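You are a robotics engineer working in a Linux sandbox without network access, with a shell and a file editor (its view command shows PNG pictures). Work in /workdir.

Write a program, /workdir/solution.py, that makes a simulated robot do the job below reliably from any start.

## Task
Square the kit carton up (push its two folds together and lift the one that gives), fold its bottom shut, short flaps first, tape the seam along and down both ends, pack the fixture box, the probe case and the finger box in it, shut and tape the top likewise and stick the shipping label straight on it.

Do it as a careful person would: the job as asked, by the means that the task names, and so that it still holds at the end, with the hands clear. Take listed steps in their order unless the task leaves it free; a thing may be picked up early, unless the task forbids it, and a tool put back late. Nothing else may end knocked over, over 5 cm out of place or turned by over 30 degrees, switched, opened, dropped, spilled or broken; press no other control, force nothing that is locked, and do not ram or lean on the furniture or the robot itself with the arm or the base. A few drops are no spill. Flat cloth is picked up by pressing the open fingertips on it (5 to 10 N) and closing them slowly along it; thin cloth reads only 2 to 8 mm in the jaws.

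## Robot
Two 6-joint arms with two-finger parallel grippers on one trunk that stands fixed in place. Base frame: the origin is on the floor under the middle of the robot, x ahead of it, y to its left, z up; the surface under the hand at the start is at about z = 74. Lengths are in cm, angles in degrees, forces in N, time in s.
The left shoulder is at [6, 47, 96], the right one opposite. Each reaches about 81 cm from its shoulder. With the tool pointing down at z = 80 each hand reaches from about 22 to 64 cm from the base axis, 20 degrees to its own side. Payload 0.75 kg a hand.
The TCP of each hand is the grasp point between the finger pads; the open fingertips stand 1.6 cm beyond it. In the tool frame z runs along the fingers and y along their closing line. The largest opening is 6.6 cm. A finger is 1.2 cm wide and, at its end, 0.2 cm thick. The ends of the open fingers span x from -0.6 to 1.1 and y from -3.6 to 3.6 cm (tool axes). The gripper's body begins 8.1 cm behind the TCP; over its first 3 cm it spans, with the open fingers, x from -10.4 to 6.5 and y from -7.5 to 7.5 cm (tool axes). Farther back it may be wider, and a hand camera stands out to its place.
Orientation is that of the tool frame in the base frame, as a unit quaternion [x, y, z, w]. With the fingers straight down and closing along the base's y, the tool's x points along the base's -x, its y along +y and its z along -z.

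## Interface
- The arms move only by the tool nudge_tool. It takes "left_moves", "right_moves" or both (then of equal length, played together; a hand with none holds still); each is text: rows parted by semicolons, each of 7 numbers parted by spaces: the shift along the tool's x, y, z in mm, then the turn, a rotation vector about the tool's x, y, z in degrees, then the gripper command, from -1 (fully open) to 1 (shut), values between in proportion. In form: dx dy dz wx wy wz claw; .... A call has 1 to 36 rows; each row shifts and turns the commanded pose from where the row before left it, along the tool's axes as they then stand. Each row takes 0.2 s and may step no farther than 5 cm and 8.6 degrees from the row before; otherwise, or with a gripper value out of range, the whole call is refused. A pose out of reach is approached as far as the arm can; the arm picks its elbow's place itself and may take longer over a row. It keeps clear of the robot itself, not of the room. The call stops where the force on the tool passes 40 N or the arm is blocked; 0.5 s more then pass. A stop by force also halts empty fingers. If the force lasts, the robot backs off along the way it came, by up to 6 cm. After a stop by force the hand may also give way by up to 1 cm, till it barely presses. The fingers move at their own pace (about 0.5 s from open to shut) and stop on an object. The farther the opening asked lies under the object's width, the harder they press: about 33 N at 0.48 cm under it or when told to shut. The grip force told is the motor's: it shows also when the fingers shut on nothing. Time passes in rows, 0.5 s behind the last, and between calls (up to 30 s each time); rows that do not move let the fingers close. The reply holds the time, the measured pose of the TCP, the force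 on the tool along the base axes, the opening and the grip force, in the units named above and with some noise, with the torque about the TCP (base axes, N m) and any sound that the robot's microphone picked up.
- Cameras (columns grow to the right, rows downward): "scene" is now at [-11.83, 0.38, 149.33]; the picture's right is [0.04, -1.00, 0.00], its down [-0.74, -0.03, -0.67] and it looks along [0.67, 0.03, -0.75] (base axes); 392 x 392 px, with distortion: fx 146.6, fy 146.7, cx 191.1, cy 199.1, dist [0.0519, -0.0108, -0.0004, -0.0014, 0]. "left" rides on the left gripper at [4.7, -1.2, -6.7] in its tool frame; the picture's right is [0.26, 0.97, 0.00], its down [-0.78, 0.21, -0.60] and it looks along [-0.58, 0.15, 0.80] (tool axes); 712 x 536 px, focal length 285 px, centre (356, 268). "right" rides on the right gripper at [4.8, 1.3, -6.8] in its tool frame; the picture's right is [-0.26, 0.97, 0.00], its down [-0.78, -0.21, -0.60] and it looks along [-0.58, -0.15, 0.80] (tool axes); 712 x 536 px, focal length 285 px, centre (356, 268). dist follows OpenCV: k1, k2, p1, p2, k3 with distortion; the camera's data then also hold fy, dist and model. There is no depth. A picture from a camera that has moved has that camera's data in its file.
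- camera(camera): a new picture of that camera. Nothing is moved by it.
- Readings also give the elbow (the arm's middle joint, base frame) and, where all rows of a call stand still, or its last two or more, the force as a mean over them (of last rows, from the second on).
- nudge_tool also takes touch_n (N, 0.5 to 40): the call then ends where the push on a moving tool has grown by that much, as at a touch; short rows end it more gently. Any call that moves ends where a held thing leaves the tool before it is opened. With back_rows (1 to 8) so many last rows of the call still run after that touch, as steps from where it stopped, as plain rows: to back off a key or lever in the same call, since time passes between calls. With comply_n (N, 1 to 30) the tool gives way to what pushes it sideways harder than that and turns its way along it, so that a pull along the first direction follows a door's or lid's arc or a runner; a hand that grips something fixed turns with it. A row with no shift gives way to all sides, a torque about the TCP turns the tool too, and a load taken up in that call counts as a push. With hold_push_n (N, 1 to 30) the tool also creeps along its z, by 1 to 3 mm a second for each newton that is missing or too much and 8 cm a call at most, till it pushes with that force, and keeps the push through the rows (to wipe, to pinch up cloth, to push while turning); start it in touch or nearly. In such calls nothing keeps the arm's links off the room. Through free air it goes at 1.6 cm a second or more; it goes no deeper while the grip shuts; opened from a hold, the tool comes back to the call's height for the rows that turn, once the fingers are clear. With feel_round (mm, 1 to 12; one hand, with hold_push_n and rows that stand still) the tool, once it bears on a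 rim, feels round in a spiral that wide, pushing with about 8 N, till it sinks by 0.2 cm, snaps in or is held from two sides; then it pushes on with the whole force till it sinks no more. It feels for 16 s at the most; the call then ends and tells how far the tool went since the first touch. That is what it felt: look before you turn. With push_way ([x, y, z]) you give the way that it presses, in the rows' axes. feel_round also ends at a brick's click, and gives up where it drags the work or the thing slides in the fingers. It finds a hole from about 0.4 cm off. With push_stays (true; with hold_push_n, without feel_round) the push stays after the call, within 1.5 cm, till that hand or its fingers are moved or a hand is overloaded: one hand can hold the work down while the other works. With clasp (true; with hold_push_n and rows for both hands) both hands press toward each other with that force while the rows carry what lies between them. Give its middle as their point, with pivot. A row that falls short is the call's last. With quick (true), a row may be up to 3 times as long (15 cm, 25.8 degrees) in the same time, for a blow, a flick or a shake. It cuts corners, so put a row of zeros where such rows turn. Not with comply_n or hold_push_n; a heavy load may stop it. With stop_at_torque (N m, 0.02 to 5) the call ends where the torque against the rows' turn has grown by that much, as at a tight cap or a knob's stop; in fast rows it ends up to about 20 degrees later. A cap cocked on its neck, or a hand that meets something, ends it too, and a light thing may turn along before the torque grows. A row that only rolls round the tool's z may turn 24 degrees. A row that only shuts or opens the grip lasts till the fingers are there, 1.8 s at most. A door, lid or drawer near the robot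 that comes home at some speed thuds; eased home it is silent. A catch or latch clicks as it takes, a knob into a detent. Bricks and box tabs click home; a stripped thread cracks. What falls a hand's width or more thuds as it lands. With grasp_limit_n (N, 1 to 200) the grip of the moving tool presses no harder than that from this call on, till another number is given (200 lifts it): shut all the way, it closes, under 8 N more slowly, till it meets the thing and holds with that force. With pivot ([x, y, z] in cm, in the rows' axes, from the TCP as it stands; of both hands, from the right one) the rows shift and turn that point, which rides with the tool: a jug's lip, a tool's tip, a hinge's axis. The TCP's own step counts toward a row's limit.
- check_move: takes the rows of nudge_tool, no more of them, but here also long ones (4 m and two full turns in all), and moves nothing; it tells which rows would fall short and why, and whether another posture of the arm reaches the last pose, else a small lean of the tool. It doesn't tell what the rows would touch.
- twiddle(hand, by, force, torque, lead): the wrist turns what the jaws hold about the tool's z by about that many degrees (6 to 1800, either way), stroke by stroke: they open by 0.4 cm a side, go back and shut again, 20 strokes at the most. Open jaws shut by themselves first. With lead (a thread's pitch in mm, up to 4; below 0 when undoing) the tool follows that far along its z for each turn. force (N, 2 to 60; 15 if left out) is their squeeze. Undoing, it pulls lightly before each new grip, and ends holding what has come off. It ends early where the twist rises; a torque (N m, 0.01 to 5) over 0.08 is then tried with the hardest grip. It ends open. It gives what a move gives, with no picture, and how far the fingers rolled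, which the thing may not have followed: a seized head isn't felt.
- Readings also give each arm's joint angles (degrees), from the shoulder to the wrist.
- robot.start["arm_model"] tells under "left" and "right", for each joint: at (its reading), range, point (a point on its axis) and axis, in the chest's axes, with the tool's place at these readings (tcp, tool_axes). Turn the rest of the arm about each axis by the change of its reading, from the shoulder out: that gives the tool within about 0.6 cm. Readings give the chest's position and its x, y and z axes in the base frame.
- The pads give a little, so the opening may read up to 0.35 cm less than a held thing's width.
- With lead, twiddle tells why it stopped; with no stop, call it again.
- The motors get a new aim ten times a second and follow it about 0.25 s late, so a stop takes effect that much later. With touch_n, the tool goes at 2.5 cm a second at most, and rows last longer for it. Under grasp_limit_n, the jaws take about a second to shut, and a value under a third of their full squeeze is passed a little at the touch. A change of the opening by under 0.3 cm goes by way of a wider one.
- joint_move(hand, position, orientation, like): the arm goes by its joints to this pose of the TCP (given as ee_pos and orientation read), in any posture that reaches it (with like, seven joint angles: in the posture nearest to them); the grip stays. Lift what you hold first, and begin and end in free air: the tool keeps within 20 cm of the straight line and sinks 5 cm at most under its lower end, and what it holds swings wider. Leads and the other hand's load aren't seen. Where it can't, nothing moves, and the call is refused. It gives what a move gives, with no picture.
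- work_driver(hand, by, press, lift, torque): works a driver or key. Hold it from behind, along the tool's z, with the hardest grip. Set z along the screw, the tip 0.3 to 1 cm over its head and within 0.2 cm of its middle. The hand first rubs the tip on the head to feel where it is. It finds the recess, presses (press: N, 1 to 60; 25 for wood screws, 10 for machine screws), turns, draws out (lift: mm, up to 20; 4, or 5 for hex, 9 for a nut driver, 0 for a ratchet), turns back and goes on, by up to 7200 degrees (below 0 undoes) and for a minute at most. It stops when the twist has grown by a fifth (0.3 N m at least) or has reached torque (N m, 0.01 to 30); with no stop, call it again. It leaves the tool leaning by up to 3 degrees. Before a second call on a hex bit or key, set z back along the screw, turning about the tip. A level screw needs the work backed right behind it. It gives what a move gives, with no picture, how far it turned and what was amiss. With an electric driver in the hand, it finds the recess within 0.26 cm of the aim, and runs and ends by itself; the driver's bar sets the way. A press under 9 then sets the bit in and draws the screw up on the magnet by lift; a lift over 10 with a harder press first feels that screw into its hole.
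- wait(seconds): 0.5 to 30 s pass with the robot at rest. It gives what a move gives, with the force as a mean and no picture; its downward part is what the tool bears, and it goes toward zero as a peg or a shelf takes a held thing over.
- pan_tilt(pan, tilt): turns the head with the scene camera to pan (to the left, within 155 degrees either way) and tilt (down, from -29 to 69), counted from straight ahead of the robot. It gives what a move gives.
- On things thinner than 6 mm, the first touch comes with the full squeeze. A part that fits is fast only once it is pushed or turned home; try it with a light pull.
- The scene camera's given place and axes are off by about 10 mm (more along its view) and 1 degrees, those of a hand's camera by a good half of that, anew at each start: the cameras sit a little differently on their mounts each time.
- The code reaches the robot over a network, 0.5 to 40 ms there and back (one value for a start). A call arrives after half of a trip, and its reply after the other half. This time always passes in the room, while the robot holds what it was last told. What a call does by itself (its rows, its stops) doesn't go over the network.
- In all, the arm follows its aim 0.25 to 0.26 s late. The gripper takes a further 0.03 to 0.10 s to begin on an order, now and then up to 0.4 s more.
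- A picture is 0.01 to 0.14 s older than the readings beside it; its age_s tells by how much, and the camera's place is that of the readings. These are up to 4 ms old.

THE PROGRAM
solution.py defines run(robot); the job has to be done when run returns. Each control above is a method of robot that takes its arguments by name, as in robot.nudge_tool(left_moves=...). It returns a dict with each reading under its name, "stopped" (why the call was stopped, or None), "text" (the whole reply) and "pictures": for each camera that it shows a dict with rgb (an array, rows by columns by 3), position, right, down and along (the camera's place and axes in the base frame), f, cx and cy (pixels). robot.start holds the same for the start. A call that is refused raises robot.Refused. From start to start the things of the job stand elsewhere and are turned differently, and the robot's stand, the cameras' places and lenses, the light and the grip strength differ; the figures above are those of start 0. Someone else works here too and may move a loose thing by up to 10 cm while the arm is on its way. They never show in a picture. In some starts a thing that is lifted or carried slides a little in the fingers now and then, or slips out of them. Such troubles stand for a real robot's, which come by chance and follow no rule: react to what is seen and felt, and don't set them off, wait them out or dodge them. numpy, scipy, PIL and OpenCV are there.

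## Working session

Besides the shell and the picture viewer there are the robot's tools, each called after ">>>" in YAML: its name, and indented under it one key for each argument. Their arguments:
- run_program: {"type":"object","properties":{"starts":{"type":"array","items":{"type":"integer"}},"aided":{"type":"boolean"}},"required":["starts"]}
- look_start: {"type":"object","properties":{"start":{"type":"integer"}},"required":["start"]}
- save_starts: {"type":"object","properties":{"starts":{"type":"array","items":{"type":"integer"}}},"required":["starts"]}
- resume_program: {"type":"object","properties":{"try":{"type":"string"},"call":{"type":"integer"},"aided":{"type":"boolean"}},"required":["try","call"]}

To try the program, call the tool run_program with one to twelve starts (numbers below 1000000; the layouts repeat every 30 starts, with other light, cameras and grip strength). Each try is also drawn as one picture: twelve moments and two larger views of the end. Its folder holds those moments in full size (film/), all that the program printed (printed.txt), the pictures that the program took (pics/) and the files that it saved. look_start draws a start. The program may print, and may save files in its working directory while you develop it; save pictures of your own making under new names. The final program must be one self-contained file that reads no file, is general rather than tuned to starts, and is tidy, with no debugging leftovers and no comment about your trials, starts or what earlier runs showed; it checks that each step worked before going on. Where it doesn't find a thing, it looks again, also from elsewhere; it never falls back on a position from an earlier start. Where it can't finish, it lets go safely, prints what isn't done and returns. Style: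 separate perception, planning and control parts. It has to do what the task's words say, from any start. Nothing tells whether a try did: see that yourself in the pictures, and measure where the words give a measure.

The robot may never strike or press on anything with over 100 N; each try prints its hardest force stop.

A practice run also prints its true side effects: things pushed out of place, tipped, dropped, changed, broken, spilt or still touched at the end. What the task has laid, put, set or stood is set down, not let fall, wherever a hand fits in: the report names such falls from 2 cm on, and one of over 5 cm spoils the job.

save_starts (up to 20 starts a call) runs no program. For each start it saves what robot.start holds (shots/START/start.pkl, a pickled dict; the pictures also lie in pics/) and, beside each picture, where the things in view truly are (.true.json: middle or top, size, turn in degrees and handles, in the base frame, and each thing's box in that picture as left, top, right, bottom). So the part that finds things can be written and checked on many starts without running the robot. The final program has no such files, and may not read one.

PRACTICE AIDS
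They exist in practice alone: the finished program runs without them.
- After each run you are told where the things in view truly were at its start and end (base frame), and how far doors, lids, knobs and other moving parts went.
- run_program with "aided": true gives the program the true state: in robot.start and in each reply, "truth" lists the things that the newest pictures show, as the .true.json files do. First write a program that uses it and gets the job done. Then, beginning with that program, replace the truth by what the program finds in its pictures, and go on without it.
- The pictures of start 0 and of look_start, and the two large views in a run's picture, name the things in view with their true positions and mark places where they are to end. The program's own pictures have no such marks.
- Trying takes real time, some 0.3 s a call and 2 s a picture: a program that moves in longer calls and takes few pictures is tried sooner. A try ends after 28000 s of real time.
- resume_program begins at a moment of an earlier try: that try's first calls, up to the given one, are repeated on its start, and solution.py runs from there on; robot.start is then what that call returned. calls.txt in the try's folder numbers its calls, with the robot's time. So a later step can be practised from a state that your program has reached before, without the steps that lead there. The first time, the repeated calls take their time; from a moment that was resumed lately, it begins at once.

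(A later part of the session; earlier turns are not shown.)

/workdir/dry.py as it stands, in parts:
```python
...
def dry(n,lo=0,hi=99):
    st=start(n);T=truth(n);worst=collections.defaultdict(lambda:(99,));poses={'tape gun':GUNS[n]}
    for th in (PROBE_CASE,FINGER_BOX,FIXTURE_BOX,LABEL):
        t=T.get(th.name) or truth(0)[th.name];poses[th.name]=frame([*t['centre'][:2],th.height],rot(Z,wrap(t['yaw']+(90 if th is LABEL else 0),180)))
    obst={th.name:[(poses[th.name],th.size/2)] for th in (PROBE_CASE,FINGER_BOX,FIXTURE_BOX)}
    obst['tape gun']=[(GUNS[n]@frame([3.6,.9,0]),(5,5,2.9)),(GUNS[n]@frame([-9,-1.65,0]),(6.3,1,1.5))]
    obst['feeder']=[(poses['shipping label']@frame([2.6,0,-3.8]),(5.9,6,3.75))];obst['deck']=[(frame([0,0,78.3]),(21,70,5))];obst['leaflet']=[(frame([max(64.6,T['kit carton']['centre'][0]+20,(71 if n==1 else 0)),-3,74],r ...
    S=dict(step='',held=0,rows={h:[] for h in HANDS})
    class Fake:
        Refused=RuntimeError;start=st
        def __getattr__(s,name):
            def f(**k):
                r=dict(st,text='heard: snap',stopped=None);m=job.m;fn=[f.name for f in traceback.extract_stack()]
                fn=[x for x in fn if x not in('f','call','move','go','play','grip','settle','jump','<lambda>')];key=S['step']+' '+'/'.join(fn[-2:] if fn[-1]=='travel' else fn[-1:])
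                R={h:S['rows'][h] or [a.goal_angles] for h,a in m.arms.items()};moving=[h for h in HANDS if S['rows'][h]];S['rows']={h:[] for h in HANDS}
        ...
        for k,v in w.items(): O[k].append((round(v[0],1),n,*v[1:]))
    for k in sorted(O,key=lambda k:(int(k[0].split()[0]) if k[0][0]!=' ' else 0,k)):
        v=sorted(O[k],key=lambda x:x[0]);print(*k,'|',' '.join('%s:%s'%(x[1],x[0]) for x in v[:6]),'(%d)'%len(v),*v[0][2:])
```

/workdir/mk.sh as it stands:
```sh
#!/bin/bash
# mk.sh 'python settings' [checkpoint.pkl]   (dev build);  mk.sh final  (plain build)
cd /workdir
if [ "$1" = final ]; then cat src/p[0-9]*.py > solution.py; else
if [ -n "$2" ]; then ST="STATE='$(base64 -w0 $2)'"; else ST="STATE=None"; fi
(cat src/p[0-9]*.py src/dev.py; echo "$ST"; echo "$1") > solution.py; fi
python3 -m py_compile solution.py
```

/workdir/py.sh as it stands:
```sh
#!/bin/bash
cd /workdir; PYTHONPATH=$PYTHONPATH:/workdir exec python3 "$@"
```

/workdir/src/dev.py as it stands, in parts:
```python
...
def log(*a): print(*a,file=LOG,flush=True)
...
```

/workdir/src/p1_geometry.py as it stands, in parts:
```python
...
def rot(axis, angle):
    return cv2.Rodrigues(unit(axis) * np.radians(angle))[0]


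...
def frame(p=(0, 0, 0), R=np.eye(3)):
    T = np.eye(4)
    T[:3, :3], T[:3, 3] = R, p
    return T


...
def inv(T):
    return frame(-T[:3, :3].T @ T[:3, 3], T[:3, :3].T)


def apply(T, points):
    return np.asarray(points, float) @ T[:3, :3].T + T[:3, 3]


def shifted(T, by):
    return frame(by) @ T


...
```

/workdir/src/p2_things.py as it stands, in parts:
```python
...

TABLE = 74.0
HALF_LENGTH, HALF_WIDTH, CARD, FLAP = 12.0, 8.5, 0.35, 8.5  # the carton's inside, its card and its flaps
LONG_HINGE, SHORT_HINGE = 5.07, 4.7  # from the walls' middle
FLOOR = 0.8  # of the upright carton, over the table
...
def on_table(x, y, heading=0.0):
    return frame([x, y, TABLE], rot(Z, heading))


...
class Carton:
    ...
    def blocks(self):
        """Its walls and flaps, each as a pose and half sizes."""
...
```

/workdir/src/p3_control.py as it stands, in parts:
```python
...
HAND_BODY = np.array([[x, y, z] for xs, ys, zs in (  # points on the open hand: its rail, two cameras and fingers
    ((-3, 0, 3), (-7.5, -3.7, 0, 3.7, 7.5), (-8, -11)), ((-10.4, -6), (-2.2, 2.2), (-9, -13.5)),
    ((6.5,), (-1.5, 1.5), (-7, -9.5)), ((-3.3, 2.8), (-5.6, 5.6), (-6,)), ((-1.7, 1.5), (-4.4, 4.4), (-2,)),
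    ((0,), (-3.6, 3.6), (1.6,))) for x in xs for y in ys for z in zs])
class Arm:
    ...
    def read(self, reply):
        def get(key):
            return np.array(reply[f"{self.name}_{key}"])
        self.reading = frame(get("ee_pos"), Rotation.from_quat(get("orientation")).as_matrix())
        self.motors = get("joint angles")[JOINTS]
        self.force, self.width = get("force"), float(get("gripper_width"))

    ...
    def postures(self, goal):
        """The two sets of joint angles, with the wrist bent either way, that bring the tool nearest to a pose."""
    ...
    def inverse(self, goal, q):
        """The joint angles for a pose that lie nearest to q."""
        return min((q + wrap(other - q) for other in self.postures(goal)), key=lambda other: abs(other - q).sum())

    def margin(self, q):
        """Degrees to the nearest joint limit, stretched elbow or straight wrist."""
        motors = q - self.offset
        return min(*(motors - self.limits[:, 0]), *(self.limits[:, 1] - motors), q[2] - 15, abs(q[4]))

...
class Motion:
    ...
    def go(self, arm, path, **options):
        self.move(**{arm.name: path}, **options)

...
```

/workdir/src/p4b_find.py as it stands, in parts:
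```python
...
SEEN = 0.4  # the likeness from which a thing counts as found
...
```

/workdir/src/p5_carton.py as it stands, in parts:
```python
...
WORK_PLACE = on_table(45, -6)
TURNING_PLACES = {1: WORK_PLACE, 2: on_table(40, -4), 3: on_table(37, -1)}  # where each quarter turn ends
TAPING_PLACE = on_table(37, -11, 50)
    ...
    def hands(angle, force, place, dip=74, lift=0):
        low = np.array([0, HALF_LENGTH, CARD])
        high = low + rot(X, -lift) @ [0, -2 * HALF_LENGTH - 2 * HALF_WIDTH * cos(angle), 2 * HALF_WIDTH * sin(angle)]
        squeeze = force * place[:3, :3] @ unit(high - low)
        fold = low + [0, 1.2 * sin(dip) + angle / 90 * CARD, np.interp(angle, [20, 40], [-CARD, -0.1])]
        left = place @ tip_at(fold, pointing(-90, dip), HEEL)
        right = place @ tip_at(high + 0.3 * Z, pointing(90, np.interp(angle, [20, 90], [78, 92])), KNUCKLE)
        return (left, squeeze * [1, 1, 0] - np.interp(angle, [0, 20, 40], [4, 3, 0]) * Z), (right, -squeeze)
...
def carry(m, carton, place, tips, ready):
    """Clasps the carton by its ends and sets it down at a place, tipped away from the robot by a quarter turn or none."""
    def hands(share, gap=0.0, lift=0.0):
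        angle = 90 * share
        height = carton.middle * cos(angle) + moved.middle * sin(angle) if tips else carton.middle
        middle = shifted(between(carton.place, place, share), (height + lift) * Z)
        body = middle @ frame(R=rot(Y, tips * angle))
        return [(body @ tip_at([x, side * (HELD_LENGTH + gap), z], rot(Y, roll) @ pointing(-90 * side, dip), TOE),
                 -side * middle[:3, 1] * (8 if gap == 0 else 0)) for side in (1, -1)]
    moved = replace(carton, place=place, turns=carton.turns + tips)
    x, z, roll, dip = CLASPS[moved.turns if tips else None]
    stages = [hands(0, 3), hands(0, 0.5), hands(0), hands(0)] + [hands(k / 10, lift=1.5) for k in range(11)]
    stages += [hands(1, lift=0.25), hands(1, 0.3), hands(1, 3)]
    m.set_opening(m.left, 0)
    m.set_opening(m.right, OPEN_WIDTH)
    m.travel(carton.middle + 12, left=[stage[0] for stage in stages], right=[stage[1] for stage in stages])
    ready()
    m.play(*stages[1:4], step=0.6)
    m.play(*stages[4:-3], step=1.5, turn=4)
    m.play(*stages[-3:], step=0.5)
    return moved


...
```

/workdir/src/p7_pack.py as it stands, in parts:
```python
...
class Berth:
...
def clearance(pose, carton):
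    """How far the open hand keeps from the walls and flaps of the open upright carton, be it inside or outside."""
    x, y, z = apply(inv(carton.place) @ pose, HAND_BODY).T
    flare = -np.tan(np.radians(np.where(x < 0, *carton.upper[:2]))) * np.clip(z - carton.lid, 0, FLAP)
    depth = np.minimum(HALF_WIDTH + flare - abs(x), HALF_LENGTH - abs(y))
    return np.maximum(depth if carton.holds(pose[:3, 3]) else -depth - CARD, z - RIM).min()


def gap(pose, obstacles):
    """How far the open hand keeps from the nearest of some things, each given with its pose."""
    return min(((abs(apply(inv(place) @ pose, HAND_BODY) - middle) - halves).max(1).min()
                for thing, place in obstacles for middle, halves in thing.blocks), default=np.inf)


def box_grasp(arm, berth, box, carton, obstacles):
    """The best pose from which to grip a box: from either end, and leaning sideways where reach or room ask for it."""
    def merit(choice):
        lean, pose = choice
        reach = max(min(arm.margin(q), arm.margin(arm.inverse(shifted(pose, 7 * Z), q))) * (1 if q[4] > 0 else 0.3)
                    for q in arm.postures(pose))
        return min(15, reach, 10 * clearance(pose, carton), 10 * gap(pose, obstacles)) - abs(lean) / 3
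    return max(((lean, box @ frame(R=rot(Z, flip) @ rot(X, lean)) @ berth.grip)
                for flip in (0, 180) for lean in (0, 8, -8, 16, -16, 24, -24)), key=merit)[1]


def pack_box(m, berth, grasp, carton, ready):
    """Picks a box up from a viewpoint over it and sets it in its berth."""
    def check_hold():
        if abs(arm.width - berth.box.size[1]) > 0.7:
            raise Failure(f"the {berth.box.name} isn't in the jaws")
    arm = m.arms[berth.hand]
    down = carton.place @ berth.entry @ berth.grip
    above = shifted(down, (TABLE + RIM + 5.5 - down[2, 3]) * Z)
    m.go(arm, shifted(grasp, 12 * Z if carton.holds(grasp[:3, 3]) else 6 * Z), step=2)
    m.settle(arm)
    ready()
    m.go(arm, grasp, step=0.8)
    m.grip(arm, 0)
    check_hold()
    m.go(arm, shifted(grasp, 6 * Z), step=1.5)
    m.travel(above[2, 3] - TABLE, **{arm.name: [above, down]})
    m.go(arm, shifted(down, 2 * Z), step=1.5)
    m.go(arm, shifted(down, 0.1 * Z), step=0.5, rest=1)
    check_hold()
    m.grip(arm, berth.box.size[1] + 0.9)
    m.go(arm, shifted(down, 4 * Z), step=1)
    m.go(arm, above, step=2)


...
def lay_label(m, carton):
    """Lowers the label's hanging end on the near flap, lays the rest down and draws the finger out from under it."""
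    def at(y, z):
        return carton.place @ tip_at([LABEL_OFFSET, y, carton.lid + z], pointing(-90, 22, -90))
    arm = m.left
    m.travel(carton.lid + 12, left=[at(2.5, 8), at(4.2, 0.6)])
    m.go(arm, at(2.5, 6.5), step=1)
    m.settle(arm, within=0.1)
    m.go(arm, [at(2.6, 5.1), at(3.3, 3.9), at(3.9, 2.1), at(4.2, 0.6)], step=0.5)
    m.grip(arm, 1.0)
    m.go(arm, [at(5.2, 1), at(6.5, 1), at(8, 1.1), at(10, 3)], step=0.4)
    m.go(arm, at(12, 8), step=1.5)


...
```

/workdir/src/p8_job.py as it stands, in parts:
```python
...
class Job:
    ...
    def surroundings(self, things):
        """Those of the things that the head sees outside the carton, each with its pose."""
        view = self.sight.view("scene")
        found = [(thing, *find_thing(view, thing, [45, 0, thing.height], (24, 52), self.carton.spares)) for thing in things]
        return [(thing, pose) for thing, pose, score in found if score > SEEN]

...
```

View /workdir/v/a.png

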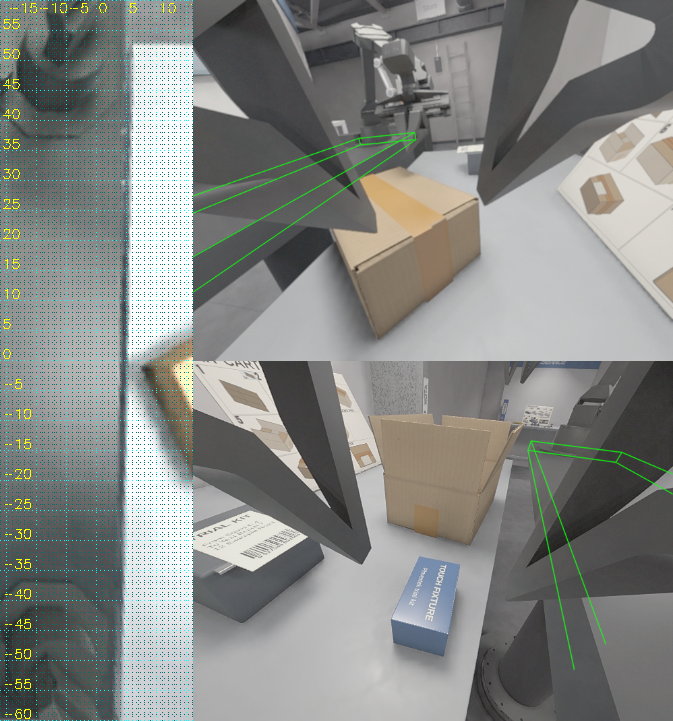

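```bash
cd /workdir && cat > v/ed.py <<'E'
def sub(p,a,b,n=1):
    p='/workdir/'+p if '/' in p or p.endswith('.py') else [f for f in __import__('glob').glob('/workdir/src/%s*.py'%p)][0]
    s=open(p).read();assert a in s,(p,a);open(p,'w').write(s.replace(a,b) if n==0 else s.replace(a,b,n))
def cut(p,a,b,new):
    p='/workdir/'+p if '/' in p or p.endswith('.py') else [f for f in __import__('glob').glob('/workdir/src/%s*.py'%p)][0]
    s=open(p).read();i=s.index(a);j=s.index(b,i) if b else len(s);open(p,'w').write(s[:i]+new+s[j:])
E
PYTHONPATH=v python3 - <<'E'
from ed import *
cut('p7','def gap(','def pack_box','''def gap(pose, obstacles):
    """How far the open hand keeps from the nearest of some blocks."""
    return min((abs(apply(inv(place) @ pose, HAND_BODY)) - halves).max(1).min() for place, halves in obstacles)


def box_grasp(arm, berth, box, carton, obstacles):
    """The best pose from which to grip a box: from either end and, where reach or room ask for it, leaning or askew."""
    def merit(choice):
        cost, pose = choice
        reach = max(min(arm.margin(q), arm.margin(arm.inverse(shifted(pose, 7 * Z), q))) * (1 if q[4] > 0 else 0.3)
                    for q in arm.postures(pose))
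        return min(15, reach * (1 if reach > 0 else 4), 10 * clearance(pose, carton), 10 * gap(pose, obstacles)) - cost
    return max(((abs(lean) / 3 + abs(skew) / 3, box @ frame(R=rot(Z, flip + skew) @ rot(X, lean)) @ berth.grip)
                for flip in (0, 180) for lean in range(-24, 25, 8) for skew in range(-24, 25, 8)), key=merit)[1]


''')
sub('p2','''TABLE = 74.0
''','''TABLE = 74.0
DECK = (frame([0, 0, 78]), (19, 70, 6))  # the block that the arms stand on: its pose and half sizes
''')
sub('p8','''        """Those of the things that the head sees outside the carton, each with its pose."""''','''        """The blocks that the robot's deck and those of the things that the head sees take up."""''')
sub('p8','''        return [(thing, pose) for thing, pose, score in found if score > SEEN]''','''        return [DECK] + [(pose @ frame(middle), halves) for thing, pose, score in found if score > SEEN
                         for middle, halves in thing.blocks]''')
sub('p5','2: on_table(40, -4), 3: on_table(37, -1)','2: on_table(40, -3), 3: on_table(37, -2)')
sub('p5','stages = [hands(0, 3), hands(0, 0.5)','stages = [hands(0, 2), hands(0, 0.5)')
sub('p5','hands(1, 0.3), hands(1, 3)]','hands(1, 0.3), hands(1, 2)]')
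sub('p7','m.go(arm, at(12, 8), step=1.5)','m.go(arm, [at(12, 8), at(12, 12) @ frame(R=rot(Z, 80))], step=1.5)')
sub('dry.py','(21,70,5)','(17.5,70,5)')
sub('dry.py',"for k in sorted(O,","for k in sorted([k for k in O if not('gun' in k[0] and 'leaflet' in k[1])],")
E
export OMP_NUM_THREADS=1; time ./py.sh dry.py 'range(30)' 1 16
```

```text
1 lock_square l probe case | 12:0.9 19:1.3 6:1.4 17:1.4 22:1.4 (5) part [ 7.  2. -7.] at [46. 19. 76.]
1 square_up l feeder | 8:0.6 17:1.1 (2) part [ 3.  6. -6.] at [54. 22. 81.]
1 square_up l fixture box | 14:-0.0 10:0.3 (2) part [ 2. -3. -4.] at [35. 20. 78.]
1 square_up l probe case | 9:-0.5 12:-0.0 15:0.3 11:0.4 19:0.9 22:0.9 (9) part [ 1.  3. -1.] at [46. 24. 76.]
1 square_up r finger box | 7:-0.8 18:-0.5 19:-0.5 1:0.6 5:1.1 10:1.4 (6) part [1. 3. 2.] at [ 38. -28.  76.]
1 square_up r tape gun | 25:-1.0 21:-0.2 17:0.3 5:0.8 (4) part [ 1. -4. -1.] at [ 42. -29.  78.]
1 square_up/travel l carton | 0:1.3 1:1.3 2:1.3 3:1.3 4:1.3 5:1.3 (30) part [1. 4. 2.] at [51. 15. 76.]
1 square_up/travel r carton | 0:1.2 1:1.2 2:1.2 3:1.2 4:1.2 5:1.2 (30) part [ 1. -4.  2.] at [ 51. -25.  76.]
1 square_up/travel r tape gun | 25:1.4 (1) part [ 2. -5. -4.] at [ 43. -27.  81.]
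2 carry/travel r carton | 0:1.1 1:1.1 2:1.1 3:1.1 4:1.1 5:1.1 (30) part [-1.  3.  2.] at [ 41. -20.  91.]
2 carry/travel r tape gun | 25:1.4 (1) part [ 3.  6. -6.] at [ 39. -29.  81.]
2 locate_carton/travel r margin | 0:1.5 1:1.5 9:1.5 12:1.5 13:1.5 15:1.5 (10) [  10   27   67 -114 -102  130]
4 fold_long_flaps/travel l carton | 0:1.3 1:1.3 2:1.3 3:1.3 4:1.3 5:1.3 (30) part [ 6. -1. -7.] at [ 34.   3. 101.]
4 grasp_gun r finger box | 12:0.4 (1) part [-1. -3.  2.] at [ 43. -45.  76.]
4 raise_gun r finger box | 12:1.5 (1) part [-2. -1. -1.] at [ 42. -47.  78.]
4 return_gun r finger box | 12:0.4 (1) part [-1. -3.  2.] at [ 43. -45.  76.]
6 carry l feeder | 14:-0.0 1:0.1 25:1.1 (3) part [  3.   8. -11.] at [49. 24. 81.]
6 carry r tape gun | 25:0.4 20:1.3 (2) part [ 3. -8. -8.] at [ 48. -27.  80.]
6 carry/travel l carton | 0:1.2 1:1.2 2:1.2 3:1.2 4:1.2 5:1.2 (30) part [-1.  0.  2.] at [37. 11. 90.]
6 locate_carton/travel l carton | 0:1.2 1:1.2 2:1.2 3:1.2 4:1.2 5:1.2 (30) part [-1.  3.  2.] at [44. 11. 90.]
8 pack_box l feeder | 1:0.6 27:1.2 (2) part [ 6. -1. -7.] at [60. 27. 81.]
8 pack_box l fixture box | 15:1.2 (1) part [ 1. -4. -1.] at [45. 31. 78.]
9 pack_box r tape gun | 11:-0.6 12:0.9 (2) part [-2. -4. -1.] at [ 38. -32.  78.]
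12 fold_long_flaps/travel l carton | 0:1.3 1:1.3 2:1.3 3:1.3 4:1.3 5:1.3 (30) part [ 6. -2. -7.] at [35.  4. 92.]
14 lay_label/travel l margin | 15:0.7 (1) [  55   24   76  -69   79 -174]
real	3m4.892s
user	5m47.764s
sys	0m0.658s
```

```bash
cd /workdir && cat > sum.sh <<'E'
#!/bin/bash
# sum.sh n [pattern]: summary of the last n runs
cd /workdir
for R in $(ls -d runs/*/ | sort | tail -n ${1:-1}); do echo "== $R $(grep -o 'grip [0-9.]*' $R/log.txt | head -1) $(tail -n 1 $R/log.txt)"
awk -v pat="${2:-zzzz}" '/^STEP/{s=$0;n=0;next} /FAIL|AUDIT|Trace|Error| ! |  tape / || $0~pat{ if($0~/heard: (rip|snap)(, (rip|snap))*$/ || $0~/tape \[1. 1. 1.\]/) next; if(n==0)print s; n++; if(n<7||$0~/FAIL/)print substr($0,1,190)}' $R/log.txt; grep -v "^Trying" $R/printed.txt | tail -n 4 | cut -c1-150; done
E
chmod +x sum.sh; ./mk.sh 'TRIES=5'
```

```text
(no output)
```

>>> run_program:
  starts: [0,7,12,25]
  aided: true

```text
start 0: the program crashed; ended at 292 s after 149 calls; force stops 0; side effects: none; picture: runs/072_start0/film.png
truly, at the start (base frame, cm): kit carton middle [48.0, 3.5, 74.2], turned -90.0 degrees; fixture box middle [37.5, 27.2, 76.2], turned -162.0 degrees; kit carton inside top [43.5, 3.5, 82.8], turned -90.0 degrees; probe case middle [48.6, 27.9, 75.4], turned -80.0 degrees; finger box middle [35.8, -29.9, 75.7], turned -81.0 degrees; shipping label middle [60.7, 31.7, 81.5], turned -107.0 degrees; kit carton back bottom flap middle [38.6, -13.5, 75.2], turned to 0.0 degrees (shut 90.0, open 0.0); kit carton back wall middle [48.0, -13.5, 75.2], turned to 178.0 degrees (shut 90.0, open 0.0); kit carton front bottom flap middle [38.6, 3.5, 74.2], turned to 0.0 degrees (shut 90.0, open 0.0); kit carton left bottom flap middle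 [39.0, 7.0, 74.9], turned to 0.0 degrees (shut 90.0, open 0.0); kit carton left wall middle [48.0, 7.0, 74.9], turned to 2.0 degrees (shut 90.0, open 0.0); kit carton back top flap middle [57.4, -13.5, 75.2], turned to 0.0 degrees (shut 90.0, open 0.0); label feeder middle [63.2, 30.9, 77.7], turned -107.0 degrees; kit carton left top flap middle [57.0, 7.0, 74.9], turned to 0.0 degrees (shut 90.0, open 0.0); kit carton front top flap middle [57.4, 3.5, 74.2], turned to 0.0 degrees (shut 90.0, open 0.0); red tape gun middle [51.6, -42.4, 76.9], turned 26.0 degrees
truly, at the end (base frame, cm): kit carton middle [33.2, -15.3, 87.6], turned -35.0 degrees; fixture box middle [37.5, 27.2, 76.2], turned -162.0 degrees; kit carton inside top [38.2, -8.3, 92.1], turned -35.0 degrees; probe case middle [48.6, 27.9, 75.4], turned -80.0 degrees; finger box middle [35.8, -29.9, 75.7], turned -81.0 degrees; shipping label middle [60.7, 31.7, 81.5], turned -107.0 degrees; kit carton front bottom flap middle [35.2, -12.5, 95.3], turned to 53.5 degrees (shut 90.0, open 0.0); kit carton back bottom flap middle [41.8, -4.4, 95.3], turned to 53.4 degrees (shut 90.0, open 0.0); kit carton left bottom flap middle [32.0, -4.0, 92.0], turned to 93.8 degrees (shut 90.0, open 0.0); kit carton right bottom flap middle [45.0, -12.9, 92.2], turned to 91.8 degrees (shut 90.0, open 0.0); kit carton left wall middle [28.6, -1.4, 87.6], turned to 87.7 degrees (shut 90.0, open 0.0); kit carton right wall middle [48.4, -15.5, 87.6], turned to 87.7 degrees (shut 90.0, open 0.0); kit carton back wall middle [43.8, -1.6, 87.6], turned to 92.3 degrees (shut 90.0, open 0.0); kit carton front top flap middle [33.2, -15.3, 78.3], turned to -0.1 degrees (shut 90.0, open 0.0); kit carton left top flap middle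 [28.6, -1.4, 78.7], turned to 0.0 degrees (shut 90.0, open 0.0); kit carton right top flap middle [48.4, -15.5, 78.7], turned to 0.1 degrees (shut 90.0, open 0.0)
truly, parts that move: kit carton back bottom flap turns from 90 (shut) to 0 (open) degrees: 0 at the start, -4.6 to 90.3 on the way, 53.4 at the end; kit carton back wall turns from 90 (shut) to 0 (open) degrees: 178 at the start, 87.9 to 178 on the way, 92.3 at the end; kit carton front bottom flap turns from 90 (shut) to 0 (open) degrees: 0 at the start, -1.4 to 90.4 on the way, 53.5 at the end; kit carton left bottom flap turns from 90 (shut) to 0 (open) degrees: 0 at the start, 0 to 172 on the way, 93.8 at the end; kit carton left wall turns from 90 (shut) to 0 (open) degrees: 2 at the start, 2 to 92.1 on the way, 87.7 at the end; kit carton back top flap turns from 90 (shut) to 0 (open) degrees: 0 at the start, 0 to 4.8 on the way, 1.9 at the end; kit carton left top flap turns from 90 (shut) to 0 (open) degrees: 0 at the start, 0 to 0 on the way, 0 at the end; kit carton front top flap turns from 90 (shut) to 0 (open) degrees: 0 at the start, -2.9 to 1 on the way, -0.1 at the end
~~^^^^^^^^^^^^^^^^^^^^^^^^^^^^^^^^^^^^^^
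  File "solution.py", line 519, in settle
    self.move(**{arm.name: arm.goal for arm in off}, rest=1)
    ~~~~~~~~~^^^^^^^^^^^^^^^^^^^^^^^^^^^^^^^^^^^^^^^^^^^^^^^
  File "solution.py", line 1573, in _movespy
    try: _move(m,left,right,**k)
         ~~~~~^^^^^^^^^^^^^^^^^^
  File "solution.py", line 491, in move
    raise Failure(f"a move was stopped ({reply['stopped']})")
<run_path>.Failure: a move was stopped (stopped in row 2 (right hand): the arm was blocked (hand on the other arm); the commanded pose is now the measured one)

During handling of the above exception, another exception occurred:

Traceback (most recent call last):
  File "solution.py", line 434, in call
    reply = getattr(self.robot, control)(**arguments)
  File "solution.py", line 1487, in f
    r=getattr(s.robot,name)(**a);s.n+=1;s.truth=r.get('truth',s.truth);s.t=r.get('t',s.t);s.gf=r.get('right_grasp_force',0) or getattr(s,'gf',0);m=s.job.m
Refused: it found no way there; nothing moved

The above exception was the direct cause of the following exception:

Traceback (most recent call last):
  File "solution.py", line 1615, in run
    try: _run(spy)
         ~~~~^^^^^
  File "solution.py", line 1472, in run
    job.let_go()
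    ~~~~~~~~~~^^
  File "solution.py", line 1459, in let_go
    m.jump(arm, arm.angles)
    ~~~~~~^^^^^^^^^^^^^^^^^
  File "solution.py", line 448, in jump
    self.call("joint_move", hand=arm.name, position=arm.sent[:3, 3].tolist(), like=np.insert(motors, 2, 0).tolist(),
    ~~~~~~~~~^^^^^^^^^^^^^^^^^^^^^^^^^^^^^^^^^^^^^^^^^^^^^^^^^^^^^^^^^^^^^^^^^^^^^^^^^^^^^^^^^^^^^^^^^^^^^^^^^^^^^^^
  File "solution.py", line 1553, in _callspy
    return _call(m,control,**k)
  File "solution.py", line 436, in call
    raise Failure(f"the robot refused a move ({refusal})") from refusal
<run_path>.Failure: the robot refused a move (it found no way there; nothing moved)

start 7: the program ran to its end; ended at 164 s after 102 calls; force stops 0; side effects: none; picture: runs/072_start7/film.png
truly, at the start (base frame, cm): kit carton middle [50.5, 0.9, 74.2], turned -107.0 degrees; fixture box middle [37.4, 24.1, 76.2], turned 35.0 degrees; kit carton inside top [46.3, 2.2, 82.8], turned -107.0 degrees; probe case middle [49.2, 35.2, 75.4], turned 172.0 degrees; finger box middle [37.7, -31.3, 75.7], turned -65.0 degrees; shipping label middle [66.0, 27.9, 81.5], turned -69.0 degrees; kit carton back bottom flap middle [36.6, -12.6, 75.2], turned to 0.0 degrees (shut 90.0, open 0.0); kit carton left bottom flap middle [42.9, 6.9, 74.9], turned to 0.0 degrees (shut 90.0, open 0.0); kit carton front bottom flap middle [41.6, 3.6, 74.2], turned to 0.0 degrees (shut 90.0, open 0.0); kit carton back wall middle [45.6, -15.4, 75.2], turned to 178.0 degrees (shut 90.0, open 0.0); kit carton left wall middle [51.6, 4.3, 74.9], turned to 2.0 degrees (shut 90.0, open 0.0); kit carton back top flap middle [54.6, -18.1, 75.2], turned to 0.0 degrees (shut 90.0, open 0.0); kit carton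 front top flap middle [59.5, -1.8, 74.2], turned to 0.0 degrees (shut 90.0, open 0.0); kit carton left top flap middle [60.2, 1.7, 74.9], turned to 0.0 degrees (shut 90.0, open 0.0); label feeder middle [68.4, 28.9, 77.7], turned -69.0 degrees
truly, at the end (base frame, cm): kit carton middle [51.4, 1.0, 74.2], turned -106.0 degrees; fixture box middle [37.4, 24.1, 76.2], turned 35.0 degrees; kit carton inside top [47.1, 2.2, 82.8], turned -106.0 degrees; probe case middle [49.2, 35.2, 75.4], turned 172.0 degrees; finger box middle [37.3, -33.5, 75.7], turned -62.0 degrees; shipping label middle [66.0, 27.9, 81.5], turned -69.0 degrees; kit carton right wall middle [45.6, -18.7, 74.5], turned to 2.0 degrees (shut 90.0, open 0.0); kit carton back wall middle [46.6, -15.3, 75.2], turned to 178.0 degrees (shut 90.0, open 0.0); kit carton right bottom flap middle [37.0, -16.2, 74.5], turned to 0.0 degrees (shut 90.0, open 0.0); kit carton left bottom flap middle [43.8, 6.9, 74.9], turned to 0.0 degrees (shut 90.0, open 0.0); kit carton right top flap middle [54.2, -21.2, 74.5], turned to -0.0 degrees (shut 90.0, open 0.0); kit carton back bottom flap middle [37.6, -12.7, 75.2], turned to 0.0 degrees (shut 90.0, open 0.0); kit carton left wall middle [52.4, 4.3, 74.9], turned to 2.0 degrees (shut 90.0, open 0.0); kit carton back top flap middle [55.6, -18.0, 75.2], turned to 0.0 degrees (shut 90.0, open 0.0); kit carton front bottom flap middle [42.4, 3.6, 74.2], turned to 0.1 degrees (shut 90.0, open 0.0); label feeder middle [68.4, 28.9, 77.7], turned -69.0 degrees
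truly, parts that move: kit carton back bottom flap turns from 90 (shut) to 0 (open) degrees: 0 at the start, 0 to 0 on the way, 0 at the end; kit carton left bottom flap turns from 90 (shut) to 0 (open) degrees: 0 at the start, 0 to 0 on the way, 0 at the end; kit carton front bottom flap turns from 90 (shut) to 0 (open) degrees: 0 at the start, 0 to 0.1 on the way, 0.1 at the end; kit carton back wall turns from 90 (shut) to 0 (open) degrees: 178 at the start, 177.8 to 178 on the way, 178 at the end; kit carton left wall turns from 90 (shut) to 0 (open) degrees: 2 at the start, 2 to 2.2 on the way, 2 at the end; kit carton back top flap turns from 90 (shut) to 0 (open) degrees: 0 at the start, 0 to 0 on the way, 0 at the end; kit carton front top flap turns from 90 (shut) to 0 (open) degrees: 0 at the start, 0 to 0 on the way, 0 at the end; kit carton left top flap turns from 90 (shut) to 0 (open) degrees: 0 at the start, 0 to 0 on the way, 0 at the end
Trying to square the carton up: a move was stopped (stopped in row 3 (left hand): the arm was blocked (hand on something outside); the commanded pose is now the measured one).
Trying to square the carton up: a move was stopped (stopped in row 3 (left hand): the arm was blocked (hand on something outside); the commanded pose is now the measured one).
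Trying to square the carton up: a move was stopped (stopped in row 3 (left hand): the arm was blocked (hand on something outside); the commanded pose is now the measured one).
Trying to square the carton up: a move was stopped (stopped in row 3 (left hand): the arm was blocked (hand on something outside); the commanded pose is now the measured one).
Not done: square the carton up; stand it bottom up; fold the bottom's short flaps; shut and tape the bottom; set the carton straight; turn it over; spread its flaps; pack the probe case; pack the finger box; pack the fixture box; fold the top's short flaps; shut and tape the top; set the carton straight; stick the label on; rub the label down; withdraw the hands.

start 12: the program ran to its end; ended at 837 s after 456 calls; force stops 1, the hardest at 41 N; side effects: none; picture: runs/072_start12/film.png
truly, at the start (base frame, cm): kit carton middle [48.0, -1.5, 74.2], turned -90.0 degrees; fixture box middle [39.3, 33.2, 76.2], turned 90.0 degrees; kit carton inside top [43.5, -1.5, 82.8], turned -90.0 degrees; probe case middle [48.1, 24.8, 75.4], turned -85.0 degrees; finger box middle [39.5, -42.3, 75.7], turned -85.0 degrees; shipping label middle [63.4, 25.6, 81.5], turned -68.0 degrees; kit carton left bottom flap middle [39.0, 2.0, 74.9], turned to 0.0 degrees (shut 90.0, open 0.0); kit carton front bottom flap middle [38.6, -1.5, 74.2], turned to 0.0 degrees (shut 90.0, open 0.0); kit carton left wall middle [48.0, 2.0, 74.9], turned to 2.0 degrees (shut 90.0, open 0.0); kit carton back bottom flap middle [38.6, -18.5, 75.2], turned to 0.0 degrees (shut 90.0, open 0.0); kit carton left top flap middle [57.0, 2.0, 74.9], turned to 0.0 degrees (shut 90.0, open 0.0); kit carton back wall middle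 [48.0, -18.5, 75.2], turned to 178.0 degrees (shut 90.0, open 0.0); kit carton front top flap middle [57.4, -1.5, 74.2], turned to 0.0 degrees (shut 90.0, open 0.0); label feeder middle [65.8, 26.6, 77.7], turned -68.0 degrees; kit carton back top flap middle [57.4, -18.5, 75.2], turned to 0.0 degrees (shut 90.0, open 0.0)
truly, at the end (base frame, cm): kit carton middle [38.8, 4.7, 79.2], turned -24.0 degrees; fixture box middle [36.5, -1.6, 80.3], turned 66.0 degrees; probe case middle [35.4, -7.2, 76.1], turned -24.0 degrees; shipping label middle [63.4, 25.6, 81.5], turned -68.0 degrees; kit carton front top flap middle [38.7, 4.5, 88.6], turned to 2.6 degrees (shut 90.0, open 0.0); kit carton back top flap middle [32.1, -11.8, 88.6], turned to -6.8 degrees (shut 90.0, open 0.0); kit carton right top flap middle [42.8, -6.7, 85.0], turned to 75.9 degrees (shut 90.0, open 0.0); kit carton back wall middle [32.3, -11.4, 79.2], turned to 92.3 degrees (shut 90.0, open 0.0); kit carton right wall middle [46.6, -8.3, 79.2], turned to 87.7 degrees (shut 90.0, open 0.0); kit carton left top flap middle [28.4, 0.0, 83.8], turned to 92.0 degrees (shut 90.0, open 0.0); kit carton right bottom flap middle [42.6, -6.7, 74.5], turned to 89.7 degrees (shut 90.0, open 0.0); kit carton front bottom flap middle [37.0, 0.8, 74.2], turned to 90.0 degrees (shut 90.0, open 0.0); kit carton back bottom flap middle [34.0, -7.4, 74.2], turned to 90.0 degrees (shut 90.0, open 0.0); kit carton left wall middle [24.4, 1.7, 79.2], turned to 87.7 degrees (shut 90.0, open 0.0); red tape gun middle [49.5, -44.7, 76.9], turned 19.0 degrees; label feeder middle [65.8, 26.6, 77.7], turned -68.0 degrees
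truly, parts that move: kit carton left bottom flap turns from 90 (shut) to 0 (open) degrees: 0 at the start, 0 to 172 on the way, 89.7 at the end; kit carton front bottom flap turns from 90 (shut) to 0 (open) degrees: 0 at the start, -1.4 to 90.4 on the way, 90 at the end; kit carton left wall turns from 90 (shut) to 0 (open) degrees: 2 at the start, 2 to 91.2 on the way, 87.7 at the end; kit carton back bottom flap turns from 90 (shut) to 0 (open) degrees: 0 at the start, -5 to 90.3 on the way, 90 at the end; kit carton left top flap turns from 90 (shut) to 0 (open) degrees: 0 at the start, 0 to 172 on the way, 92 at the end; kit carton back wall turns from 90 (shut) to 0 (open) degrees: 178 at the start, 88.8 to 178 on the way, 92.3 at the end; kit carton front top flap turns from 90 (shut) to 0 (open) degrees: 0 at the start, -36.2 to 18.8 on the way, 2.6 at the end; kit carton back top flap turns from 90 (shut) to 0 (open) degrees: 0 at the start, -36.7 to 4.5 on the way, -6.8 at the end
Trying to stand it bottom up: the robot refused a move (it found no way there; nothing moved).
Trying to pack the fixture box: the fixture box has been moved.
Trying to shut and tape the top: a move was stopped (stopped in row 14 (left hand): the arm was blocked (hand on something outside); the commanded pose is now the measured one).
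Trying to shut and tape the top: a move was stopped (stopped in row 13 (left hand): the arm was blocked (hand on something outside); the commanded pose is now the measured one).

start 25: the program ran to its end; ended at 830 s after 469 calls; force stops 1, the hardest at 40 N; side effects: none; picture: runs/072_start25/film.png
truly, at the start (base frame, cm): kit carton middle [38.0, 3.5, 74.2], turned -90.0 degrees; fixture box middle [27.6, 34.0, 76.2], turned 169.0 degrees; kit carton inside top [33.5, 3.5, 82.8], turned -90.0 degrees; probe case middle [36.0, 24.8, 75.4], turned 174.0 degrees; finger box middle [24.4, -29.8, 75.7], turned -84.0 degrees; shipping label middle [53.1, 30.4, 81.5], turned -120.0 degrees; kit carton back wall middle [38.0, -13.5, 75.2], turned to 178.0 degrees (shut 90.0, open 0.0); kit carton back bottom flap middle [28.6, -13.5, 75.2], turned to 0.0 degrees (shut 90.0, open 0.0); label feeder middle [55.4, 29.1, 77.7], turned -120.0 degrees; kit carton back top flap middle [47.4, -13.5, 75.2], turned to 0.0 degrees (shut 90.0, open 0.0); kit carton front bottom flap middle [28.6, 3.5, 74.2], turned to 0.0 degrees (shut 90.0, open 0.0); kit carton left wall middle [38.0, 7.0, 74.9], turned to 2.0 degrees (shut 90.0, open 0.0); kit carton left bottom flap middle [29.0, 7.0, 74.9], turned to 0.0 degrees (shut 90.0, open 0.0); kit carton front top flap middle [47.4, 3.5, 74.2], turned to 0.0 degrees (shut 90.0, open 0.0); kit carton left top flap middle [47.0, 7.0, 74.9], turned to 0.0 degrees (shut 90.0, open 0.0); red tape gun middle [42.8, -33.9, 76.9], turned 18.0 degrees
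truly, at the end (base frame, cm): kit carton middle [43.1, -2.4, 79.2], turned -44.0 degrees; fixture box middle [39.2, -7.0, 80.3], turned 45.0 degrees; probe case middle [34.2, -12.6, 76.1], turned 137.0 degrees; shipping label middle [53.1, 30.4, 81.5], turned -120.0 degrees; kit carton back top flap middle [33.9, -12.7, 86.9], turned to 53.4 degrees (shut 90.0, open 0.0); kit carton front top flap middle [40.7, -4.8, 86.9], turned to 53.4 degrees (shut 90.0, open 0.0); kit carton right top flap middle [42.8, -14.4, 83.8], turned to 92.1 degrees (shut 90.0, open 0.0); kit carton left top flap middle [31.8, -3.2, 83.8], turned to 91.7 degrees (shut 90.0, open 0.0); kit carton back wall middle [31.4, -15.2, 79.2], turned to 92.3 degrees (shut 90.0, open 0.0); kit carton right wall middle [46.0, -17.3, 79.2], turned to 87.7 degrees (shut 90.0, open 0.0); kit carton left wall middle [28.6, -0.3, 79.2], turned to 87.7 degrees (shut 90.0, open 0.0); kit carton right bottom flap middle [42.8, -14.4, 74.5], turned to 89.7 degrees (shut 90.0, open 0.0); kit carton left bottom flap middle [31.8, -3.2, 74.5], turned to 89.7 degrees (shut 90.0, open 0.0); kit carton front bottom flap middle [40.1, -5.4, 74.2], turned to 90.0 degrees (shut 90.0, open 0.0); red tape gun middle [45.9, -35.9, 76.9], turned 4.0 degrees
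truly, parts that move: kit carton back wall turns from 90 (shut) to 0 (open) degrees: 178 at the start, 87.9 to 178 on the way, 92.3 at the end; kit carton back bottom flap turns from 90 (shut) to 0 (open) degrees: 0 at the start, -4.8 to 90.3 on the way, 90 at the end; kit carton back top flap turns from 90 (shut) to 0 (open) degrees: 0 at the start, -36.5 to 90.3 on the way, 53.4 at the end; kit carton front bottom flap turns from 90 (shut) to 0 (open) degrees: 0 at the start, -1.4 to 90.4 on the way, 90 at the end; kit carton left wall turns from 90 (shut) to 0 (open) degrees: 2 at the start, 2 to 92.1 on the way, 87.7 at the end; kit carton left bottom flap turns from 90 (shut) to 0 (open) degrees: 0 at the start, 0 to 172 on the way, 89.7 at the end; kit carton front top flap turns from 90 (shut) to 0 (open) degrees: 0 at the start, -37.6 to 90.3 on the way, 53.4 at the end; kit carton left top flap turns from 90 (shut) to 0 (open) degrees: 0 at the start, 0 to 172 on the way, 91.7 at the end
Trying to shut and tape the top: the tape gun has been moved.
Trying to shut and tape the top: a move was stopped (stopped in row 2 (left hand): the arm was blocked (hand on the other arm); the commanded pose is now the measured one).
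Trying to shut and tape the top: a move was stopped (stopped in row 2 (right hand): the arm was blocked (hand on the other arm); the commanded pose is now the measured one).
Trying to shut and tape the top: a move was stopped (stopped in row 2 (left hand): the force on the tool passed its limit at 40 N (the readings are from after the stop) (hand on the other arm); the commanded pose is now the measured one).
Not done: shut and tape the top; set the carton straight; stick the label on; rub the label down; withdraw the hands.
```

```bash
cd /workdir; ./sum.sh 4
```

```text
== runs/072_start0/  calls 148 t 291.8 cpu 16
STEP 2 stand it bottom up call 75 t=147
   AUDIT #85 right margin 2 at [  10.   27.   67. -115. -102.  130.] step 5
STEP 4 shut and tape the bottom call 108 t=219
FAIL the tape gun has been moved
STEP 4 shut and tape the bottom call 139 t=274
   AUDIT #141 arms 1.1 apart
   AUDIT #142 arms 0.2 apart
   AUDIT #143 arms 0.2 apart
   AUDIT #144 arms 1.0 apart
   AUDIT #145 arms 1.0 apart
   #145 ! stopped in row 2 (right hand): the arm was blocked (hand on the other arm); the commanded pose is now the measured one
FAIL a move was stopped (stopped in row 2 (right hand): the arm was blocked (hand on the other arm); the commanded pose is now the measured one)
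    return _call(m,control,**k)
  File "solution.py", line 436, in call
    raise Failure(f"the robot refused a move ({refusal})") from refusal
<run_path>.Failure: the robot refused a move (it found no way there; nothing moved)
== runs/072_start12/ grip 32.0 calls 455 t 837.1 cpu 64
STEP 1 square the carton up call 38 t=79
   AUDIT #54 left body z 74.4
   AUDIT #57 left body z 74.4
STEP 2 stand it bottom up call 73 t=143
FAIL the robot refused a move (it found no way there; nothing moved)
STEP 2 stand it bottom up call 79 t=152
   AUDIT #90 right margin 1 at [  10.   27.   67. -114. -102.  130.] step 5
STEP 4 shut and tape the bottom call 114 t=224
   AUDIT #163 arms 1.8 apart
   AUDIT #164 arms 2.1 apart
   AUDIT #165 arms 2.0 apart
   AUDIT #170 arms 1.8 apart
   AUDIT #171 arms 2.4 apart
STEP 7 spread its flaps call 246 t=503
   AUDIT #248 arms 2.2 apart
STEP 8 pack the probe case call 261 t=523
   AUDIT #284 left margin -4 at [ 53.  59.  11.  19. 112. -34.] step 18
   AUDIT #289 left margin -4 at [ 53.  59.  11.  19. 112. -34.] step 13
   AUDIT #293 left margin -4 at [ 53.  59.  11.  19. 112. -34.] step 11
   AUDIT #295 left margin -4 at [ 53.  59.  11.  19. 112. -34.] step 14
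STEP 10 pack the fixture box call 340 t=645
FAIL the fixture box has been moved
STEP 12 shut and tape the top call 423 t=786
   AUDIT #431 right margin 3 at [ 50.  13. 125. -45.   3.  47.] step 8
   #433 ! stopped in row 14 (left hand): the arm was blocked (hand on something outside); the commanded pose is now the measured one
FAIL a move was stopped (stopped in row 14 (left hand): the arm was blocked (hand on something outside); the commanded pose is now the measured one)
STEP 12 shut and tape the top call 437 t=809
   AUDIT #444 right margin 3 at [ 50.  13. 125. -45.   3.  47.] step 8
   #446 ! stopped in row 13 (left hand): the arm was blocked (hand on something outside); the commanded pose is now the measured one
FAIL a move was stopped (stopped in row 13 (left hand): the arm was blocked (hand on something outside); the commanded pose is now the measured one)
STEP 12 shut and tape the top call 450 t=831
   #455 ! stopped in row 2 (left hand): the force on the tool passed its limit at 41 N (the readings are from after the stop); the commanded pose is now the measured one
FAIL a move was stopped (stopped in row 2 (left hand): the force on the tool passed its limit at 41 N (the readings are from after the stop); the commanded pose is now the measured one)
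== runs/072_start25/ grip 20.5 calls 469 t 829.8 cpu 60
STEP 2 stand it bottom up call 74 t=144
   AUDIT #85 right margin 3 at [  10.   27.   67. -114. -102.  130.] step 5
STEP 4 shut and tape the bottom call 114 t=222
   AUDIT #149 right margin 4 at [  14.    4.  112.    0.   65. -172.] step 6
   AUDIT #150 right margin 4 at [  14.   17.  120.    0.   43. -172.] step 4
   AUDIT #152 right margin 4 at [  14.   23.  121.    0.   36. -172.] step 1
   AUDIT #155 right margin 4 at [  14.   23.  121.    0.   36. -172.] step 2
   AUDIT #157 right margin 4 at [  14.    2.   74.   -0.  100. -172.] step 6
   AUDIT #158 right margin 4 at [  14.    3.   69.   -0.  106. -172.] step 4
STEP 7 spread its flaps call 252 t=493
   AUDIT #254 arms 1.9 apart
STEP 8 pack the probe case call 269 t=513
   AUDIT #298 left margin -4 at [ 54.  58.  11.  19. 112. -34.] step 21
   AUDIT #303 left margin -4 at [ 54.  58.  11.  19. 112. -34.] step 13
   AUDIT #307 left margin -4 at [ 54.  58.  11.  19. 112. -34.] step 15
   AUDIT #309 left margin -4 at [ 54.  58.  11.  19. 112. -34.] step 18
STEP 12 shut and tape the top call 407 t=734
   AUDIT #416 right margin 2 at [ 49.  13. 126. -25.   2.  26.] step 6
   AUDIT #419 right margin 2 at [ 49.  13. 126. -25.   2.  26.] step 12
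FAIL the tape gun has been moved
STEP 12 shut and tape the top call 442 t=792
   AUDIT #444 arms 0.2 apart
   AUDIT #445 arms 0.2 apart
   AUDIT #446 arms 1.0 apart
   AUDIT #447 arms 1.0 apart
   #447 ! stopped in row 2 (left hand): the arm was blocked (hand on the other arm); the commanded pose is now the measured one
FAIL a move was stopped (stopped in row 2 (left hand): the arm was blocked (hand on the other arm); the commanded pose is now the measured one)
STEP 12 shut and tape the top call 451 t=808
   AUDIT #452 arms 1.6 apart
   AUDIT #453 arms 0.2 apart
   AUDIT #454 arms 0.2 apart
   AUDIT #455 arms 1.0 apart
   AUDIT #456 arms 1.0 apart
   #456 ! stopped in row 2 (right hand): the arm was blocked (hand on the other arm); the commanded pose is now the measured one
FAIL a move was stopped (stopped in row 2 (right hand): the arm was blocked (hand on the other arm); the commanded pose is now the measured one)
STEP 12 shut and tape the top call 460 t=819
   AUDIT #461 arms 1.6 apart
   AUDIT #462 arms 0.2 apart
   AUDIT #463 arms 0.2 apart
   AUDIT #464 arms 1.0 apart
   AUDIT #465 arms 1.0 apart
   #465 ! stopped in row 2 (left hand): the force on the tool passed its limit at 40 N (the readings are from after the stop) (hand on the other arm); the commanded pose is now the
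FAIL a move was stopped (stopped in row 2 (left hand): the force on the tool passed its limit at 40 N (the readings are from after the stop) (hand on the other arm); the commanded pose is no
Not done: shut and tape the top; set the carton straight; stick the label on; rub the label down; withdraw the hands.
== runs/072_start7/  calls 102 t 164.4 cpu 8
STEP 1 square the carton up call 38 t=80
   #50 ! stopped in row 3 (left hand): the arm was blocked (hand on something outside); the commanded pose is now the measured one
FAIL a move was stopped (stopped in row 3 (left hand): the arm was blocked (hand on something outside); the commanded pose is now the measured one)
STEP 1 square the carton up call 54 t=102
   #66 ! stopped in row 3 (left hand): the arm was blocked (hand on something outside); the commanded pose is now the measured one
FAIL a move was stopped (stopped in row 3 (left hand): the arm was blocked (hand on something outside); the commanded pose is now the measured one)
STEP 1 square the carton up call 70 t=123
   #82 ! stopped in row 3 (left hand): the arm was blocked (hand on something outside); the commanded pose is now the measured one
FAIL a move was stopped (stopped in row 3 (left hand): the arm was blocked (hand on something outside); the commanded pose is now the measured one)
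STEP 1 square the carton up call 86 t=144
   #98 ! stopped in row 3 (left hand): the arm was blocked (hand on something outside); the commanded pose is now the measured one
FAIL a move was stopped (stopped in row 3 (left hand): the arm was blocked (hand on something outside); the commanded pose is now the measured one)
Not done: square the carton up; stand it bottom up; fold the bottom's short flaps; shut and tape the bottom; set the carton straight; turn it over; sp
```

```bash
cd /workdir; for r in 0 12 25; do echo == $r; grep "see \|held" runs/072_start$r/log.txt | grep -v scene | cut -c1-130; done
```

```text
== 0
  #129 see tape gun hand 0.72 [ 51.1 -42.1  76.9] 26 t0 | ([51.6, -42.4, 76.9], 26.0, 0)
  #135 see tape gun hand 0.14 [ 50.9 -42.6  76.9] 25 t0 | ([51.6, -42.4, 76.9], 26.0, 0)
== 12
  #136 see tape gun hand 0.73 [ 48.  -45.4  76.9] 19 t0 | ([48.6, -44.9, 76.9], 19.0, 0)
  #142 see tape gun hand 0.25 [ 47.6 -45.9  76.9] 17 t0 | ([48.6, -44.9, 76.9], 19.0, 0)
  held [ 0.07 -0.    0.3 ] [ 0.   -0.14  0.  ]
  #153 see tape gun hand 0.81 [ 55.9 -23.9 114.7] 144 t90 | ([57.0, -23.7, 109.8], 143.0, 90)
  #276 see probe case hand 0.62 [48.2 24.9 75.4] -84 t0 | ([48.1, 24.8, 75.4], -85.0, 0)
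  #278 see probe case hand 0.53 [48.2 24.3 75.4] -86 t0 | ([48.1, 24.8, 75.4], -85.0, 0)
  #294 see probe case hand 0.74 [34.  -3.6 75.3] -93 t0 | ([34.1, -2.9, 76.1], -92.0, 0)
  #319 see finger box hand 0.71 [ 38.9 -42.7  75.7] -85 t0 | ([39.5, -42.3, 75.7], -85.0, 0)
  #323 see finger box hand 0.58 [ 38.9 -42.7  75.7] -85 t0 | ([39.5, -42.3, 75.7], -85.0, 0)
  #335 see finger box hand 0.81 [39.8 -2.5 76.1] 85 t0 | ([39.8, -2.1, 76.4], 85.0, 0)
  #356 see fixture box hand 0.70 [39.7 33.1 76.2] -91 t0 | ([39.3, 33.2, 76.2], 90.0, 0)
  #360 see fixture box hand 0.32 [39.8 35.3 76.2] 89 t0 | ([39.3, 33.2, 76.2], 90.0, 0)
  #384 see fixture box hand 0.71 [39.8 33.1 76.2] -91 t0 | ([39.3, 33.2, 76.2], 90.0, 0)
  #386 see fixture box hand 0.34 [39.9 32.8 76.2] 89 t0 | ([39.3, 33.2, 76.2], 90.0, 0)
  #399 see fixture box hand 0.13 [38.9 -2.4 79.8] -8 t0 | ([38.7, -2.2, 80.4], -5.0, 0)
== 25
  #147 see tape gun hand 0.71 [ 43.7 -35.4  76.9] 18 t0 | ([43.6, -35.4, 76.9], 17.0, 0)
  #151 see tape gun hand 0.20 [ 43.4 -35.9  76.9] 16 t0 | ([43.6, -35.4, 76.9], 17.0, 0)
  held [ 0.58  0.   -0.03] [0.   1.29 0.  ]
  #164 see tape gun hand 0.72 [ 55.5 -23.9 114.1] 135 t91 | ([56.3, -24.2, 109.4], 129.0, 92)
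  #289 see probe case hand 0.70 [36.4 24.5 75.4] -6 t0 | ([36.0, 24.8, 75.4], 174.0, 0)
  #292 see probe case hand 0.54 [36.4 24.7 75.4] -8 t0 | ([36.0, 24.8, 75.4], 174.0, 0)
  #308 see probe case hand 0.66 [31.7 -2.9 75.4] -94 t0 | ([31.5, -2.5, 76.1], 86.0, 0)
  #330 see finger box hand 0.62 [ 24.7 -29.7  75.7] -85 t0 | ([24.4, -29.8, 75.7], -84.0, 0)
  #332 see finger box hand 0.49 [ 24.8 -29.6  75.7] -86 t0 | ([24.4, -29.8, 75.7], -84.0, 0)
  #345 see finger box hand 0.69 [38.3 -2.5 75.5] 86 t0 | ([37.9, -2.8, 76.4], 85.0, 0)
  #368 see fixture box hand 0.68 [28.  34.  76.2] -11 t0 | ([27.6, 34.0, 76.2], 169.0, 0)
  #371 see fixture box hand 0.55 [28.  33.9 76.2] -11 t0 | ([27.6, 34.0, 76.2], 169.0, 0)
  #384 see fixture box hand 0.30 [40.1 -3.2 79.5] -8 t0 | ([38.3, -2.9, 80.4], -7.0, 0)
  #434 see tape gun hand 0.72 [ 46.  -35.9  76.9] 4 t0 | ([45.9, -35.9, 76.9], 4.0, 0)
  #438 see tape gun hand 0.17 [ 43.6 -36.1  76.9] 5 t0 | ([45.9, -35.9, 76.9], 4.0, 0)
```

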